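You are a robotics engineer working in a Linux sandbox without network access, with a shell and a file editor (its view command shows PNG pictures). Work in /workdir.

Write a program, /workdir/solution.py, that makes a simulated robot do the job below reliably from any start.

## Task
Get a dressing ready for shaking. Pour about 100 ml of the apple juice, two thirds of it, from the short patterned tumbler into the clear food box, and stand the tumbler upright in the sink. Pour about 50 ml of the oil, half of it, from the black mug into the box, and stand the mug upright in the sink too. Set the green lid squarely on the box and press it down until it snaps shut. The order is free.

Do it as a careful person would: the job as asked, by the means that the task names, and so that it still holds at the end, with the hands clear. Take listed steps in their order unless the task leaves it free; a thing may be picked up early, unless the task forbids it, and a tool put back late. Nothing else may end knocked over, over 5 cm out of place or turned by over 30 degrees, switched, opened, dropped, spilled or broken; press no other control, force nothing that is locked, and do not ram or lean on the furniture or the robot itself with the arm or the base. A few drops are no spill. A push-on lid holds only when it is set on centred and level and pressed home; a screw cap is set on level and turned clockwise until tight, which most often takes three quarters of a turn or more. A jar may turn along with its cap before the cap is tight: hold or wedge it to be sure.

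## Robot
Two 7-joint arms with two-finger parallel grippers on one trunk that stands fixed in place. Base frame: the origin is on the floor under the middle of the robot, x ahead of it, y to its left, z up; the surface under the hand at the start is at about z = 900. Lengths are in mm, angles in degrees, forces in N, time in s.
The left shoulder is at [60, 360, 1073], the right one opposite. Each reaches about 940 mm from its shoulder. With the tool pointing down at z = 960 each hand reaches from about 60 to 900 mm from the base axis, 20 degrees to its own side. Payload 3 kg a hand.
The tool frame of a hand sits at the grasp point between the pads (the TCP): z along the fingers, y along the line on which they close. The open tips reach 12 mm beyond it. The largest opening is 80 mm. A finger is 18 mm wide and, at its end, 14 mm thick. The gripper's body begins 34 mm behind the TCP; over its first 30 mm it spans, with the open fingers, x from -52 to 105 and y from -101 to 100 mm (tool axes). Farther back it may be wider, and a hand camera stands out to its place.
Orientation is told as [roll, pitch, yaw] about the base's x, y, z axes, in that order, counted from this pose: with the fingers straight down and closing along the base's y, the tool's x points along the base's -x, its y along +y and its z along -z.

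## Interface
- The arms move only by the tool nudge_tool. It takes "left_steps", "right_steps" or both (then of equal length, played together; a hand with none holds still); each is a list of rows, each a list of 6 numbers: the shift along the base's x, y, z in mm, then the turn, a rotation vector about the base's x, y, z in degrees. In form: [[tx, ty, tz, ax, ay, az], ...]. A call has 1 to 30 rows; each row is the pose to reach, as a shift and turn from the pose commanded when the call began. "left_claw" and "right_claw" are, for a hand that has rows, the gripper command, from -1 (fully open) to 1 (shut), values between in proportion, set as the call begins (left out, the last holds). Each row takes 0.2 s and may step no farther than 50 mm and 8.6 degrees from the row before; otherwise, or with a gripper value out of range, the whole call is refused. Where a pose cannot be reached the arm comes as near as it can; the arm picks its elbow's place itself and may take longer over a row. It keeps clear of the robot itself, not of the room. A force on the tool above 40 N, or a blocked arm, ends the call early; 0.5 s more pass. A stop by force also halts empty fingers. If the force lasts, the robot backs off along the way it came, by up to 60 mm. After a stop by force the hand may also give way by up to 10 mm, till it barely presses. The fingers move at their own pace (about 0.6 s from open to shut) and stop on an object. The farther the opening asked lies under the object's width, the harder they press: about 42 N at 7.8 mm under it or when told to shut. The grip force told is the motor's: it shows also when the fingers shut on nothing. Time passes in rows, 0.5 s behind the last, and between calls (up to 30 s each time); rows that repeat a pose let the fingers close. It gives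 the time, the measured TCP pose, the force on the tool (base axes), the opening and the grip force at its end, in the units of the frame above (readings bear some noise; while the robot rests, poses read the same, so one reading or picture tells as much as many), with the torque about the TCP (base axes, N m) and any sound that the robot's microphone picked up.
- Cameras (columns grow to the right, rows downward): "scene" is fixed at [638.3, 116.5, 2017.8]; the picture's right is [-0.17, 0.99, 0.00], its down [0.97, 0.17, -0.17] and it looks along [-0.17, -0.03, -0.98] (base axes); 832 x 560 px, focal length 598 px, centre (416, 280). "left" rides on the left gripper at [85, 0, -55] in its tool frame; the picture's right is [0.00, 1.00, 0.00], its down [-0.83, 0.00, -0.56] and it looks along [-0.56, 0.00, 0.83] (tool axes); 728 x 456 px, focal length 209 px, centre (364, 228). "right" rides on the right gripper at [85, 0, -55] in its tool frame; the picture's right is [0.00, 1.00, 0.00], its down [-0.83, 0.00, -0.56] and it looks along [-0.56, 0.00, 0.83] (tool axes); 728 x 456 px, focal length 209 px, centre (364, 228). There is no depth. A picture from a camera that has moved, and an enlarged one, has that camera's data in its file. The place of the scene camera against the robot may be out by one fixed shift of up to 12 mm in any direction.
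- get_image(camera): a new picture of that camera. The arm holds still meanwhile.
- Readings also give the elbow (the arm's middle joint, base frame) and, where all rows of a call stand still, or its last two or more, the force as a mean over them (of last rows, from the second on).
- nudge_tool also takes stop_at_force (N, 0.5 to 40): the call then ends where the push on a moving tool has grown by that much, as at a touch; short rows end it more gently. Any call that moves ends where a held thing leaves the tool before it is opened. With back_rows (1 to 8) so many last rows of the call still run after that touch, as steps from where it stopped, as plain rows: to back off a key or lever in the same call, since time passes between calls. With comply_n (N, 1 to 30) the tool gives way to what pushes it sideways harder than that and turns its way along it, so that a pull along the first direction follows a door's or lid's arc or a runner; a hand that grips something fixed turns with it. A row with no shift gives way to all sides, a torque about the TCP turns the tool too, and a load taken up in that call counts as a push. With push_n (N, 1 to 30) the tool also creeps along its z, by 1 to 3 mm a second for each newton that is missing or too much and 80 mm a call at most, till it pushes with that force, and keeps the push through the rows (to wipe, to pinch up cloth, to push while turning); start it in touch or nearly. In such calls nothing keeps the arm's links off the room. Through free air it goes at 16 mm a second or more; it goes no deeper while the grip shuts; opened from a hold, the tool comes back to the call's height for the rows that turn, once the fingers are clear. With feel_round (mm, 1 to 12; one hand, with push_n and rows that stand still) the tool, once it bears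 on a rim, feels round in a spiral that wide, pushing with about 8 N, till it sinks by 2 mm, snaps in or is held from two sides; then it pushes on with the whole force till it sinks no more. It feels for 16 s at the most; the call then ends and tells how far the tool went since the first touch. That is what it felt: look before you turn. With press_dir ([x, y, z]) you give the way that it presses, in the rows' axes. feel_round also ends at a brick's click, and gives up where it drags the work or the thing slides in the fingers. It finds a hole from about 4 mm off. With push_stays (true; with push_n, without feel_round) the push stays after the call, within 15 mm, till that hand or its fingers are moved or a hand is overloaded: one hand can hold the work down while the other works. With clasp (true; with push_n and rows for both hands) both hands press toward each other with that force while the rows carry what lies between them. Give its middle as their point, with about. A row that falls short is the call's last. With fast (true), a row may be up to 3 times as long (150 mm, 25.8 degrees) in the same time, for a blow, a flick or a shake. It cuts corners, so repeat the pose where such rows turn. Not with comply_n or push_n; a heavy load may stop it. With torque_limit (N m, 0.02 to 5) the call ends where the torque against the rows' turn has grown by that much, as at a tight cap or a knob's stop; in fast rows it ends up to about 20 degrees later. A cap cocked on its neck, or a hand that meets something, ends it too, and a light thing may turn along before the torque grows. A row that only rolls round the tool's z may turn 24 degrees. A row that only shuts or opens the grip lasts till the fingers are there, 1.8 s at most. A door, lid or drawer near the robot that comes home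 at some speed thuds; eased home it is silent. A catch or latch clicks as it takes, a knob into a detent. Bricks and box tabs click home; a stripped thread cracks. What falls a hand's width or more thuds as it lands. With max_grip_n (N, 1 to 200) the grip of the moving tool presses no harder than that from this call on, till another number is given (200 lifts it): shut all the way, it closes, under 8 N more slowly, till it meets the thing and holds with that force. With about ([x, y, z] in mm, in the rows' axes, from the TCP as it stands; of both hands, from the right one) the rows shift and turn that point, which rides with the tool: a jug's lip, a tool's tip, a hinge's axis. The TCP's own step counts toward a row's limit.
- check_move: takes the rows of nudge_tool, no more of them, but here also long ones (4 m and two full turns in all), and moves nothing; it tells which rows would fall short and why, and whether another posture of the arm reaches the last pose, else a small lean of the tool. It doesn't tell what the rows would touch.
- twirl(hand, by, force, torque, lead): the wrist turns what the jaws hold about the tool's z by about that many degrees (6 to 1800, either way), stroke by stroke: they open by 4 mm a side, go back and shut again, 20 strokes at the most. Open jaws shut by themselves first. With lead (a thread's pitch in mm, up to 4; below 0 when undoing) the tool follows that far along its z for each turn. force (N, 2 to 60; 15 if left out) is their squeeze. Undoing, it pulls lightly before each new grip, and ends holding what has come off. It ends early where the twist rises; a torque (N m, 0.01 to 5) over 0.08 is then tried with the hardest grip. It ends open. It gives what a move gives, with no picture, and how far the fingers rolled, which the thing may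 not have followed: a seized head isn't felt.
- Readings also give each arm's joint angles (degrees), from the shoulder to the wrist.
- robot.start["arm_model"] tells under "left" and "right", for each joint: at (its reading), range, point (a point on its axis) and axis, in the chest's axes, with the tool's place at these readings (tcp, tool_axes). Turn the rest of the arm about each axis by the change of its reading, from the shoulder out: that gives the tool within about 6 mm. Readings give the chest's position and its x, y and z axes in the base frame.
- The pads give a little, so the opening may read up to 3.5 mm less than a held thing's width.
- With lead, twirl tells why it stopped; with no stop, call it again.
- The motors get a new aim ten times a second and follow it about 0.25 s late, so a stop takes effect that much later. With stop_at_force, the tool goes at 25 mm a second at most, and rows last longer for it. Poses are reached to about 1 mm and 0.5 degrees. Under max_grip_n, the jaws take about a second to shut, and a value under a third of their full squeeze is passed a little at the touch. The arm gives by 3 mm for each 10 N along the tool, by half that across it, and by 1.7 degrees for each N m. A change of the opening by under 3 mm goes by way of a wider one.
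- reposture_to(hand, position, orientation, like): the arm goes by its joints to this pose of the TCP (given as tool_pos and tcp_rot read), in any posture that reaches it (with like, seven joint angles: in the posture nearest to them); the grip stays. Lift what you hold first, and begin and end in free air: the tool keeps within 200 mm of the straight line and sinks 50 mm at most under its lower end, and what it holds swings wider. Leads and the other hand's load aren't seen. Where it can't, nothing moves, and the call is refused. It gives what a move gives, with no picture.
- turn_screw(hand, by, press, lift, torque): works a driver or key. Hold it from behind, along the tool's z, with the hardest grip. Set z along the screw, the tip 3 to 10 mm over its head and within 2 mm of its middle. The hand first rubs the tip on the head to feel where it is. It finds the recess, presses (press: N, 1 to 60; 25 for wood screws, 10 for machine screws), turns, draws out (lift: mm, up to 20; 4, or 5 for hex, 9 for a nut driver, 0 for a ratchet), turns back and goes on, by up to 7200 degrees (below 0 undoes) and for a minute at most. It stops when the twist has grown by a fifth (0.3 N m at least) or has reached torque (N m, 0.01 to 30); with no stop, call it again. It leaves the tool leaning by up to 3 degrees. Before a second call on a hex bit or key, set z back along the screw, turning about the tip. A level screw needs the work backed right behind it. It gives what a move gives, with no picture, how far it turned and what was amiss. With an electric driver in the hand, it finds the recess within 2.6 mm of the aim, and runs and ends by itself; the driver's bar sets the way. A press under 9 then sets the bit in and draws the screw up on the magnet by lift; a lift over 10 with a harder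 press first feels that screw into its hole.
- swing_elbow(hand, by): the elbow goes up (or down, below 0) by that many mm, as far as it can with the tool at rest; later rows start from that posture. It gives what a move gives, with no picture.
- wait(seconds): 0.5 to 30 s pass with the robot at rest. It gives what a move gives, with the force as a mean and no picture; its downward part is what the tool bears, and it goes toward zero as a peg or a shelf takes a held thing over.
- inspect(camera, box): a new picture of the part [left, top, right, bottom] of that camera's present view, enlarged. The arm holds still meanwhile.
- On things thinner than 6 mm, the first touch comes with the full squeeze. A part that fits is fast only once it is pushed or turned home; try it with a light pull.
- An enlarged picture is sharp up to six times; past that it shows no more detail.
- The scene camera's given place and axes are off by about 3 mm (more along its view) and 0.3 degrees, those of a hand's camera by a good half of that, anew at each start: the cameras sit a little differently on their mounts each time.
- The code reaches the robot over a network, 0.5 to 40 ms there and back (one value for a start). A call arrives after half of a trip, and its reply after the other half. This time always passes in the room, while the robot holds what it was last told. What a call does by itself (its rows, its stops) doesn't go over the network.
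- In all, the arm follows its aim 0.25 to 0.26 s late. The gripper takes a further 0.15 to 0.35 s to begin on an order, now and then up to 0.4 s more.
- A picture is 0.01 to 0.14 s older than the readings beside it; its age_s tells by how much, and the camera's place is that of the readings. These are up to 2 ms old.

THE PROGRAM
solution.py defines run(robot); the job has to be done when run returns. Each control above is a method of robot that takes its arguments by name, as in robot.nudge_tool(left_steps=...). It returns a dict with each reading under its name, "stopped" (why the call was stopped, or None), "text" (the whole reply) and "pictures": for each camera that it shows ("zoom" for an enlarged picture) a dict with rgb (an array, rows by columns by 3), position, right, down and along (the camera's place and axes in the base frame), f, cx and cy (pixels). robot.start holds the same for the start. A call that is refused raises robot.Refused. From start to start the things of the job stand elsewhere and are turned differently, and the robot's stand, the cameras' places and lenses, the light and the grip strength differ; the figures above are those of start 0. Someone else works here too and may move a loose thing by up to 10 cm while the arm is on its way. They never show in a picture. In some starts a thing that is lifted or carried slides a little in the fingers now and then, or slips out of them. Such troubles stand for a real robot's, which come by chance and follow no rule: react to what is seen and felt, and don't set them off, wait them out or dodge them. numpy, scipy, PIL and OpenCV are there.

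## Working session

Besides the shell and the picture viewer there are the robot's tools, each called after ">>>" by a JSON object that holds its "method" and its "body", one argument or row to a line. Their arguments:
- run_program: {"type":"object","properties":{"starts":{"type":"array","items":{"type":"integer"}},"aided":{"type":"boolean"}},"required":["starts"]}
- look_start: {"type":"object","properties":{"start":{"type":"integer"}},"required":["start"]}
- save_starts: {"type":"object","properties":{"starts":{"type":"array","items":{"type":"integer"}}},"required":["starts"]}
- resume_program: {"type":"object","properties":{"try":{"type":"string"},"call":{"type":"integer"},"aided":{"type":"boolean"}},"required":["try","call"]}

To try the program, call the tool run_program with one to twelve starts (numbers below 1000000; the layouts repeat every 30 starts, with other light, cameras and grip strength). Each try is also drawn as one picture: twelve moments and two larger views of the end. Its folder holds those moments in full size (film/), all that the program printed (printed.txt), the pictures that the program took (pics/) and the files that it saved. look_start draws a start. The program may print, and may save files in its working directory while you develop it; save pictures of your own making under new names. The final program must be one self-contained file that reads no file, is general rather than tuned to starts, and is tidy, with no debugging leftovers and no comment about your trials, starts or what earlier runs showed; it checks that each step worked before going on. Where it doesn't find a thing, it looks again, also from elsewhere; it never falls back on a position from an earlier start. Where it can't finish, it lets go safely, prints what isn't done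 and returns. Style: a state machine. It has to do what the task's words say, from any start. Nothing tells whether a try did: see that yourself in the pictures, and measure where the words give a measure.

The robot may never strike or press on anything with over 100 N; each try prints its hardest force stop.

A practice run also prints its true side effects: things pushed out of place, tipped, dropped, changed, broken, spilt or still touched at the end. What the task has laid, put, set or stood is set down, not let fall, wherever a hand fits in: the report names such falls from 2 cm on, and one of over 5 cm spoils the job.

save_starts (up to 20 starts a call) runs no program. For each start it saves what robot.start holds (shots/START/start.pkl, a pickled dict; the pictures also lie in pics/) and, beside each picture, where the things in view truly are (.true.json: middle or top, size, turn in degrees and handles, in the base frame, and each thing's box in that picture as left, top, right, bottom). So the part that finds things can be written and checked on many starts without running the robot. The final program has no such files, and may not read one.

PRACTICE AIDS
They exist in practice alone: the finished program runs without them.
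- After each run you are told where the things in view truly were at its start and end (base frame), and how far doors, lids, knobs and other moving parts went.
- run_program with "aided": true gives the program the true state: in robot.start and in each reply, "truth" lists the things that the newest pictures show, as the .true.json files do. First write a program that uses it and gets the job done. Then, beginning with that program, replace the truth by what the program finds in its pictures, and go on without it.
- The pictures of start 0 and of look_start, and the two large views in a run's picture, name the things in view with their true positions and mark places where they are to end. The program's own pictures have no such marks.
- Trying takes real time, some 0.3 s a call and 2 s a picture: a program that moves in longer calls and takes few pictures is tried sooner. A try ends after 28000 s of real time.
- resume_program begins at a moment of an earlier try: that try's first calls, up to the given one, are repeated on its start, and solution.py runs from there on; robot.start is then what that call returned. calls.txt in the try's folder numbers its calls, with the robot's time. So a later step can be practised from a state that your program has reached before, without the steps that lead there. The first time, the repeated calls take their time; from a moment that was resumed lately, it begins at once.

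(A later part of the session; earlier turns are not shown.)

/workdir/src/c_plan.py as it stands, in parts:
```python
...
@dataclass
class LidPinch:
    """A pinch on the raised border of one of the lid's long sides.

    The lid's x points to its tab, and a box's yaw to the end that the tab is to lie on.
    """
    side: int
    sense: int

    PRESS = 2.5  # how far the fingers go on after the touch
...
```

```bash
cd /workdir; for s in 0 28 5 21 12; do echo "#### $s"; awk '/STAGED/{f=1} f' runs/054_start$s/log.txt | grep -v "^travel\|LID-BOX\|seen.* box\|pushed\|pressed\|NOTE\|== \(seat\|press\|finish\|take\)" | sed 's/Place(xy=array//; s/LidPinch//; s/yaw=np.float64//' | cut -c1-150 | head -32; cat runs/054_start$s/printed.txt; done
```

```text
#### 0
STAGED DROP at [ 478.9  -79.9 1046.    18.6   -0.2   -0.1]
== recover_lid 62.4
   seen 15 lid [472.3 -59.8] 9.71 score 42.44 939.72 err (array([-0.7,  2.2, -0.3]), 43)
lidplan ((side=1, sense=1), ([ 476.3, -134.5]), (378.6))) [ 63.1  11.   14.4  76.3 108.8  89.2  78.3  23.2] [54.8 55.8 56.1 42.3 41.5 37.8 40.3 54.3]
again [ 0.4 -1.7 -0.7]
met True -2.78
lid touch -2.78
lid width 10.8 (side=1, sense=1)
== lay_lid 88.7
lidplan ((side=1, sense=1), ([ 476.3, -134.5]), (378.6))) [ 57.7  57.1  57.7  76.2 108.8  89.2  78.3  23.2] [58.6 58.6 58.6 42.3 41.5 37.8 40.3 54.3]
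   moved food box [ 477. -136.  930.] -> [ 479. -142.  930.] 18.0 tilt 0
== recover_lid 91.0
   seen 20 lid [501.1 -62.9] 5.29 score 42.56 940.0 err (array([-1.9,  0.1, -0.7]), 43)
lidplan ((side=1, sense=1), ([ 476.3, -134.5]), (378.6))) [ 60.6   0.2   6.1  68.8 108.8  89.2  78.3  23.2] [47.  61.1 60.6 42.3 41.5 37.8 40.3 54.3]
== recover_lid 110.6
   seen 24 lid [500.2 -42.3] 9.12 score 3.4 915.63 err (array([-1.8,  0.7,  0.1]), 3)
lidplan ((side=-1, sense=1), ([ 476.3, -134.5]), (378.6))) [ 91.    6.9  21.5 111.  124.5  89.2  62.4  21.2] [54.7 54.5 54.9 46.6 39.  34.8 37.2 50.8]
again [ 2.1 -1.8  3.4]
met True -0.08
lid touch -0.08
lid width 11.1 (side=-1, sense=1)
== lay_lid 134.5
lidplan ((side=-1, sense=1), ([ 476.3, -134.5]), (198.6))) [ 47.5  36.7  47.5 116.8 127.1  88.6  96.6  70. ] [56.  55.6 56.  25.4 27.1 35.9 26.8 20.8]
   moved food box [ 479. -142.  930.] -> [ 483. -142.  930.] 14.0 tilt 0
== recover_lid 137.6
   seen 29 lid [ 529.  -249.7] 33.0 score 2.79 915.29 err (array([-2. , -1.7, -0. ]), 3)
lidplan ((side=1, sense=-1), ([ 476.3, -134.5]), (198.6))) [ 74.2   9.3  12.4  81.4 133.3  89.2  96.6  70. ] [31.9 40.3 40.8 25.7 29.9 33.2 23.5 17.3]
again [0.7 1.9 2.5]
met True 0.06
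lid touch 0.06
lid width 11.1 (side=1, sense=-1)
== lay_lid 162.4
take_lid: the right hand stopped on its way: stopped in row 5 (right hand): the held thing left the tool; the commanded pose is now the measured one
lay_lid: the right hand stopped on its way: staged drop
lay_lid: the right hand stopped on its way: stopped in row 9 (right hand): the held thing left the tool; the commanded pose is now the measured one
take_lid: the lid could not be pinched as it lay
lay_lid: the right hand stopped on its way: stopped in row 13 (right hand): the held thing left the tool; the commanded pose is now the measured one
lay_lid: the right hand stopped on its way: staged drop
lay_lid: the right hand stopped on its way: stopped in row 4 (right hand): the held thing left the tool; the commanded pose is now the measured one
All done.
#### 28
STAGED DROP at [ 579.  -106.5 1046.    10.7   -0.2   -0.2]
== recover_lid 40.5
   seen 10 lid [547.2 -68.7] 16.44 score 43.05 939.96 err (array([-0.8,  1.3, -0.6]), 43)
lidplan ((side=1, sense=-1), ([ 570.7, -140.7]), (189.9))) [63.9 14.1 17.2 89.8 90.5 68.1 80.8 70. ] [43.8 63.2 63.5 64.5 52.1 48.2 35.8 30.4]
again [-0.4  0.4 -1.5]
met True -3.1
lid touch -3.1
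lid width 10.7 (side=1, sense=-1)
== lay_lid 62.5
lidplan ((side=1, sense=-1), ([ 570.7, -140.7]), (189.9))) [59.2 58.7 59.2 89.8 90.5 68.1 80.8 70. ] [65.8 65.7 65.8 64.5 52.1 48.2 35.8 30.4]
STAGED DROP at [ 573.9  -76.9 1044.6   12.   -13.    -0.1]
   moved food box [ 572. -141.  930.] -> [ 576. -147.  930.] 9.0 tilt 0
== recover_lid 65.0
   seen 14 lid [581.4 -89.2] -172.29 score 89.3 949.53 err (array([-0.6,  0.8, -0.3]), 90)
lidplan ((side=-1, sense=-1), ([ 570.7, -140.7]), (189.9))) [-13.2 -39.9 -39.5  36.5  75.6  80.2  92.7  70. ] [44.  53.4 53.4 53.5 56.5 52.8 41.3 36.1
== recover_lid 83.7
   seen 17 lid [580.   -6.9] 0.81 score 3.92 916.01 err (array([ 0. ,  0.1, -0.2]), 3)
lidplan ((side=-1, sense=-1), ([ 570.7, -140.7]), (189.9))) [103.   30.   44.6  71.5  75.6  80.2  92.7  70. ] [38.1 52.  50.9 54.9 56.5 52.7 41.2 36.1
again [-1.2  0.7  1.9]
met True -0.01
lid touch -0.01
lid width 11.0 (side=-1, sense=-1)
== lay_lid 105.8
lidplan ((side=-1, sense=-1), ([ 570.7, -140.7]), (189.9))) [64.6 56.1 64.6 71.5 75.6 80.2 92.7 70. ] [50.9 51.7 50.9 54.8 56.5 52.7 41.2 36.1]
   seen 19 lid [ 613.8 -245. ] -170.2 score 0.89 2.03 err (array([-0.2,  0. , -0.2]), 3)
lid set 0.91
   moved food box [ 576. -147.  930.] -> [ 578. -148.  930.] 10.0 tilt 0
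lay_lid: the right hand stopped on its way: staged drop
lay_lid: the right hand stopped on its way: staged drop
take_lid: the lid could not be pinched as it lay
All done.
#### 5
STAGED DROP at [ 478.   -86.3 1039.6   -6.3    1.2    0.8]
== recover_lid 39.2
   seen 9 lid [502.4   5.6] 19.87 score 42.48 937.4 err (array([ 0.4, -0.4, -0.1]), 42)
lidplan ((side=1, sense=-1), ([504.6, -75.4]), (210.6))) [ 62.7   9.3  12.3 123.4 100.9  65.6  72.4  70. ] [44.2 63.8 63.4 55.8 48.5 44.4 32.7 27.2]
again [0.4 0.5 0.5]
met True 0.41
lid touch 0.41
lid width 10.6 (side=1, sense=-1)
== lay_lid 61.2
lidplan ((side=1, sense=-1), ([504.6, -75.4]), (210.6))) [ 58.5  57.9  58.5 122.7 100.9  65.6  72.4  70. ] [63.8 63.8 63.8 55.8 48.5 44.4 32.8 27.2]
STAGED DROP at [ 501.9  -10.7 1043.4   24.3  -21.9   -0.4]
   moved food box [505. -72. 930.] -> [508. -78. 930.] -150.0 tilt 0
== recover_lid 63.6
   seen 13 lid [504.7   6.2] 19.55 score 39.64 936.36 err (array([ 0.7, -0.8, -0.4]), 40)
lidplan ((side=1, sense=-1), ([504.6, -75.4]), (210.6))) [ 63.    7.2  10.1 121.4 100.9  65.6  72.4  70. ] [43.4 64.1 63.7 55.8 48.5 44.4 32.8 27.2]
again [-0.4 -0.1  0. ]
met True 0.35
lid touch 0.35
lid width 11.0 (side=1, sense=-1)
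== lay_lid 83.5
lidplan ((side=1, sense=-1), ([504.6, -75.4]), (210.6))) [ 54.8  53.7  54.8 120.5 100.9  65.6  72.4  70. ] [63.6 63.6 63.6 55.8 48.5 44.4 32.8 27.2]
   moved food box [508. -78. 930.] -> [510. -80. 930.] -150.0 tilt 0
   seen 15 lid [469.8  31.1] -149.18 score 0.85 3.18 err (array([ 0.8,  0.1, -0.2]), 4)
lid set -0.62
lay_lid: the right hand stopped on its way: staged drop
lay_lid: the right hand stopped on its way: staged drop
All done.
#### 21
STAGED DROP at [ 476.6 -156.7 1034.5  -33.6    2.1    1.5]
== recover_lid 38.3
   seen 8 lid [ 498.4 -129.6] 142.24 score 7.53 959.47 err (array([-0.6, -0.6,  0.2]), 8)
lidplan ((side=-1, sense=-1), ([529.5, -88. ]), (214.8))) [70.8  6.4 14.5 58.5 62.9 78.9 96.1 70. ] [47.4 43.2 43.6 48.9 51.  47.  34.8 29.4]
again [ 1.3 -1.4  0.7]
met True 2.67
lid touch 2.67
lid width 11.0 (side=-1, sense=-1)
== lay_lid 57.0
lidplan ((side=-1, sense=-1), ([529.5, -88. ]), (214.8))) [46.5 43.  46.5 58.5 62.9 78.9 96.1 70. ] [45.3 45.1 45.3 48.7 51.  47.  34.8 29.4]
STAGED DROP at [ 514.4 -121.3 1040.5   16.     1.    -0.2]
== recover_lid 60.4
   seen 13 lid [ 544.8 -172.3] 19.32 score 39.41 934.73 err (array([ 0.8, -0.3, -0.7]), 40)
lidplan ((side=-1, sense=-1), ([529.5, -88. ]), (214.8))) [61.  12.9 16.5 58.5 62.9 78.9 96.1 70. ] [49.1 46.  46.2 50.9 51.  47.  34.8 29.4]
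again [-0.   1.2 -1.1]
met True 1.18
lid touch 1.18
lid width 11.4 (side=-1, sense=-1)
== lay_lid 81.6
lidplan ((side=-1, sense=-1), ([529.5, -88. ]), (214.8))) [54.5 53.6 54.5 58.5 62.9 78.9 96.1 70. ] [48.6 48.6 48.6 50.9 51.  47.  34.8 29.4]
   seen 15 lid [ 613.5 -164.9] -145.18 score 0.76 4.63 err (array([ 2.5,  0.1, -0.2]), 5)
lid set -2.22
   moved food box [531. -88. 930.] -> [535. -88. 930.] 35.0 tilt 0
lay_lid: the right hand stopped on its way: staged drop
lay_lid: the right hand stopped on its way: staged drop
All done.
#### 12
STAGED DROP at [ 475.1 -169.2 1041.    46.1   -1.    -0.7]
== recover_lid 37.7
   seen 9 lid [ 526.3 -192.3] 52.45 score 1.47 908.56 err (array([1.3, 1.7, 0.4]), 3)
lidplan ((side=1, sense=1), ([441.9, -92.6]), (32.1))) [74.6 -4.5 10.1 87.7 95.1 89.2 86.8 24.6] [35.7 29.1 29.6 36.6 39.6 35.4 37.9 51.7]
slideplan [-77.8 -77.8   0. ] [ 498.8 -228.   929.     0.     0.     0. ] [75.2 16.6 19.1] [34.7 29.4 12.7]
slide touch [ 498.8 -227.7  928.6   -0.     0.1    0.2]
slide end [ 421.  -305.5  927.6   -0.     0.1    0.2]
== recover_lid 61.2
   seen 13 lid [ 453.5 -271.7] 58.4 score 2.84 908.74 err (array([1.5, 1.3, 0.4]), 3)
lidplan ((side=-1, sense=1), ([441.9, -92.6]), (212.1))) [ 93.1  30.   37.4  91.7 123.1  89.2  96.6  70. ] [33.2 26.1 26.6 29.  30.5 33.5 23.7 17.5]
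again [-0.4  1.9 -2. ]
met True 0.03
lid touch 0.03
lid width 10.9 (side=-1, sense=1)
== lay_lid 84.5
lidplan ((side=-1, sense=1), ([441.9, -92.6]), (212.1))) [ 48.7  43.1  48.7  92.1 123.1  89.2  96.6  70. ] [27.9 27.4 27.9 28.7 30.2 33.5 23.7 17.5]
STAGED DROP at [ 489.2 -294.8 1009.8   58.2    4.1   -2.4]
== recover_lid 86.7
   seen 17 lid [ 456.3 -260.9] 66.21 score 2.81 909.23 err (array([1.3, 2.1, 0.2]), 3)
lidplan ((side=1, sense=1), ([441.9, -92.6]), (32.1))) [98.2 30.  44.6 87.7 95.1 89.2 86.8 24.6] [19.1 11.2 11.7 21.8 39.6 35.4 37.9 51.7]
again [ 0.8  1.2 -1.7]
met True -0.07
lid touch -0.07
lid width 11.1 (side=1, sense=1)
== lay_lid 106.4
lidplan ((side=1, sense=1), ([441.9, -92.6]), (32.1))) [61.8 59.7 61.8 87.7 95.1 89.2 86.8 24.6] [12.9 12.3 12.9 21.6 39.6 35.4 37.9 51.7]
   seen 19 lid [ 526.2 -173.1] 32.17 score 0.94 2.82 err (array([3.2, 1.9, 0.2]), 3)
== recover_lid 114.2
   seen 23 lid [454.5 -91.8] 35.67 score 8.35 960.79 err (array([1.5, 1.2, 0.7]), 8)
lidplan ((side=1, sense=1), ([445.2, -91.1]), (31.500000000000007))) [70.7  7.8 15.6 85.8 93.  89.2 83.7 23.7] [42.6 38.1 38.6 42.4 40.3 36.1 38.6 52.
again [1.5 0.8 2.1]
met True 4.16
lay_lid: the right hand stopped on its way: staged drop
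take_lid: the lid could not be pinched as it lay
lay_lid: the right hand stopped on its way: staged drop
lay_lid: the right hand stopped on its way: stopped in row 7 (right hand): the held thing left the tool; the commanded pose is now the measured one
All done.
```

```bash
cd /workdir; cmp solution.py runs/051_start84/solution.py && echo "solution.py = proven build"; ls /tmp/src_049; diff -q src /tmp/src_049; ls runs | tail -3; rm -rf /tmp/src_054; cp -r src /tmp/src_054; cat dev/plan_test.py | head -40; cat dev/base.py
```

```text
solution.py = proven build
a_geom.py
b_vision.py
c_plan.py
d_job.py
dbg.py
x_aided1.py
x_aided2.py
x_aided3.py
Files src/b_vision.py and /tmp/src_049/b_vision.py differ
Files src/c_plan.py and /tmp/src_049/c_plan.py differ
Files src/d_job.py and /tmp/src_049/d_job.py differ
Files src/dbg.py and /tmp/src_049/dbg.py differ
054_start4
054_start5
054_start6
import pickle,json,sys,time,types,os
src=''.join(open(f'/workdir/src/{f}.py').read() for f in ('a_geom','c_plan'))
def log(*a):
    if a[0] in SHOW: print('  ',*[round(float(x),2) if isinstance(x,(float,np.floating)) else x for x in a])
SHOW=os.environ.get('SHOW','pinch pour set').split()
exec(src)
np.set_printoptions(precision=1, suppress=True, linewidth=200)
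def places(s):
    t={}
    for c in ['scene','left','right']:
        for th in json.load(open(f'/workdir/shots/{s}/pics/000_{c}.true.json'))['things']: t[th['name']]=th
    if 'patterned tumbler' not in t or 'mug' not in t or 'food box' not in t: return None
    tu=np.array(t['patterned tumbler']['centre'][:2]); P={}
    P['tumbler']=Place(tu); P['bottle']=Place(tu+[-76,65]); P['glass 1']=Place(tu+[58,66]); P['glass 2']=Place(tu+[158,69]); P['drainer']=Place(tu+[46,-236],90); P['sink']=Place(tu+[-31,349]); P['lid']=Place(tu+[-262,-380],90)
    m=t['mug']; P['mug']=Place(np.array(m['centre'][:2])-17*heading(m['yaw'])[:2],m['yaw']); b=t['food box']; P['box']=Place(np.array(b['centre'][:2]),b['yaw'])
    return P
class Fake(Arm):
    def move(self,keys,**k):
        c,e,j=rate_paths(self,Room(),[[self.pose,*keys]],steps=16); self.reply=dict(self.reply); self.reply[self.name+'_joint angles']=np.degrees(j[0]); self.pose=np.array(keys[-1]); self.worst=min(getattr(self,'worst',99),e.min())
if __name__=='__main__':
  for s in map(int,sys.argv[1:]):
    P=places(s)
    if P is None: print('skip',s); continue
    rob=types.SimpleNamespace(start=pickle.load(open(f'/workdir/shots/{s}/start.pkl','rb')))
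    arm=Fake(rob,'left'); room=Room(); room.places=P; print('=====',s,P['box'],P['mug']); t0=time.time()
    arm.move([np.array((570, 90, 1240, 0, 0, 0.))])
    try:
      for cup in (TUMBLER,MUG):
        assert arm.reach(room,arm.camera_over(np.r_[P[cup.name].xy,1270 if cup is TUMBLER else 1215]))
        h=plan_pinch(arm,room,cup); g=h.standing(arm,P[cup.name].xy,COUNTER)
        arm.move([at_height(arm.pose,1150),at_height(g,1150),g]); 
        if 'q' in SHOW: print('   q',np.degrees(arm.joints))
        arm.move([shifted(g,25*UP)]); del P[cup.name]
        p,route=plan_pour(arm,room,h,[])
        assert arm.reach(room,[h.viewing(arm,P['box'].xy,1068,spin) for spin in range(0,360,30)],h.spheres(),then=route[-1])
        p,route=plan_pour(arm,room,h,[]); arm.move([*route,*p.poses(arm,(25,50,70))]); arm.move(p.poses(arm,(25,50,70))[::-1])
        spot,route=plan_set_down(arm,room,h); arm.move([*route,at_height(route[-1],1010)]); P[cup.name]=spot
    except Trouble as e: print('TROUBLE',e)
    print('  worst ease',round(arm.worst,1))
import numpy as np, cv2, pickle, time
from scipy.spatial.transform import Rotation as Rot
R0 = np.diag([-1.0, 1.0, -1.0])
def rpy2R(rpy): return Rot.from_euler('xyz', rpy, degrees=True).as_matrix() @ R0
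def R2rpy(R): return Rot.from_matrix(R @ R0).as_euler('xyz', degrees=True)
def rv(v): return Rot.from_rotvec(np.radians(v)).as_matrix()
def vr(R): return np.degrees(Rot.from_matrix(R).as_rotvec())
class Bot:
    def __init__(s, robot):
        s.r = robot; s.last = robot.start
        s.cmd = {h: (np.array(s.last[h+'_tool_pos'], float), rpy2R(s.last[h+'_tcp_rot'])) for h in ('left','right')}
    def pose(s, h): return np.array(s.last[h+'_tool_pos'], float), rpy2R(s.last[h+'_tcp_rot'])
    def sync(s,h): s.cmd[h]=s.pose(h)
    def go(s, h, p=None, R=None, step=40, astep=7, claw=None, hold=0, **kw):
        p0, Rr = s.cmd[h]
        p = p0 if p is None else np.array(p, float); R = Rr if R is None else R
        w = vr(R @ Rr.T)
        n = max(1, int(np.ceil(max(np.linalg.norm(p-p0)/step, np.linalg.norm(w)/astep))))
        poses = [(p0+(p-p0)*k/n, rv(w*k/n) @ Rr) for k in range(1, n+1)]
        poses += [poses[-1]]*hold
        return s.path(h, poses, claw, **kw)
    def path(s,h,poses,claw=None,**kw):
        for i in range(0, len(poses), 30):
            pc, Rc = s.cmd[h]
            rows = [list(map(float, np.r_[q-pc, vr(Q @ Rc.T)])) for q, Q in poses[i:i+30]]
            a = {h+'_steps': rows}
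            if claw is not None: a[h+'_claw'] = claw
            s.last = s.r.nudge_tool(**a, **kw)
            s.cmd[h] = poses[i:i+30][-1]
            ex=[l for l in s.last['text'].split('\n') if not l.startswith(('left_','right_','chest','time','stopped in')) and 'joints allow' not in l]
            if ex: print('NOTE',ex)
            pm,Rm=s.pose(h)
            if not s.last['stopped'] and (np.linalg.norm(pm-s.cmd[h][0])>6 or np.linalg.norm(vr(Rm@s.cmd[h][1].T))>1.5):
                print('SHORT',pm,s.cmd[h][0],vr(Rm@s.cmd[h][1].T),s.last[h+'_joint angles']); s.sync(h)
            if s.last['stopped']:
                print('STOP', s.last['stopped'][:90]); s.sync(h); break
        return s.last
    def pic(s, cam, name, box=None):
        r = s.r.get_image(camera=cam) if box is None else s.r.inspect(camera=cam, box=[int(b) for b in box])
        p = r['pictures'][cam if box is None else 'zoom']
        cv2.imwrite(name+'.png', p['rgb'][..., ::-1]); pickle.dump(p, open(name+'.pkl', 'wb'))
        return p
def proj(p, X):
    d = np.asarray(X, float)-p['position']; z = d @ p['along']
    return np.stack([p['cx']+p['f']*(d @ p['right'])/z, p['cy']+p['f']*(d @ p['down'])/z], -1)
def truth(r):
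    t=r['truth']
    if isinstance(t,dict): t=t.get('things',t)
    return {x['name']:x for x in t}
def zoom_at(b, cam, X, half, name):
    p = b.r.get_image(camera=cam)['pictures'][cam]
    u = proj(p, X); h = half*p['f']/np.linalg.norm(np.array(X)-p['position'])
    H,W=p['rgb'].shape[:2]
    return b.pic(cam, name, [max(0,u[0]-h*1.3), max(0,u[1]-h), min(W,u[0]+h*1.3), min(H,u[1]+h)])
def show(b,h,tag):
    r=b.last
    print(tag, 't',r['time'], r[h+'_tool_pos'], r[h+'_tcp_rot'], 'F',r.get(h+'_mean force',r[h+'_wrist_force']), 'w',r[h+'_grip_width'], r[h+'_grip_force'], [l for l in r['text'].split('\n') if 'sound' in l or 'heard' in l])
def tr(b,cam,names):
    r=b.r.get_image(camera=cam); T=truth(r)
    for n in names:
        if n in T: print('   ',n,T[n]['centre'],T[n]['yaw'],T[n]['tilt'],T[n]['foot_top_z'])
    return T
def circ(c,r,z,n=90):
    a=np.linspace(0,2*np.pi,n); return np.c_[c[0]+r*np.cos(a),c[1]+r*np.sin(a),np.full(n,z)]
def draw(im,p,X,col=(0,255,0),s=1):
    for u in proj(p,X)*s:
        if np.all(np.abs(u)<1e4): cv2.circle(im,(int(u[0]),int(u[1])),1,col,-1)
def gam(p,g=.6): return np.ascontiguousarray((255*(p['rgb'][...,::-1]/255.)**g).astype(np.uint8))
def ortho(p,c,z,half,res,g=.6):
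    u,v=np.meshgrid(np.arange(-half,half,res),np.arange(-half,half,res))
    X=np.stack([c[0]+v,c[1]+u,np.full(u.shape,float(z))],-1); m=proj(p,X).astype(np.float32)
    return cv2.remap(gam(p,g),m[...,0]-.5,m[...,1]-.5,cv2.INTER_LINEAR)
def grid(im,half,res,st=50):
    for g in np.arange(-(half//st)*st,half,st):
        k=int((g+half)/res); cv2.line(im,(k,0),(k,im.shape[0]),(0,160,0),1); cv2.line(im,(0,k),(im.shape[1],k),(0,160,0),1); cv2.putText(im,str(int(g)),(k,12),0,.4,(0,0,255))
    return im
def U(a): return np.array([np.cos(np.radians(a)),np.sin(np.radians(a)),0])
def grasp(phi,s,beta,roll,r,z):
    u=U(phi); zz=np.array([0,0,-1.]); y=s*u; R=np.c_[np.cross(y,zz),y,zz]
    return u*r+[0,0,z],rv(np.cross([0,0,1],u)*roll)@R@rv([0,beta,0])
```

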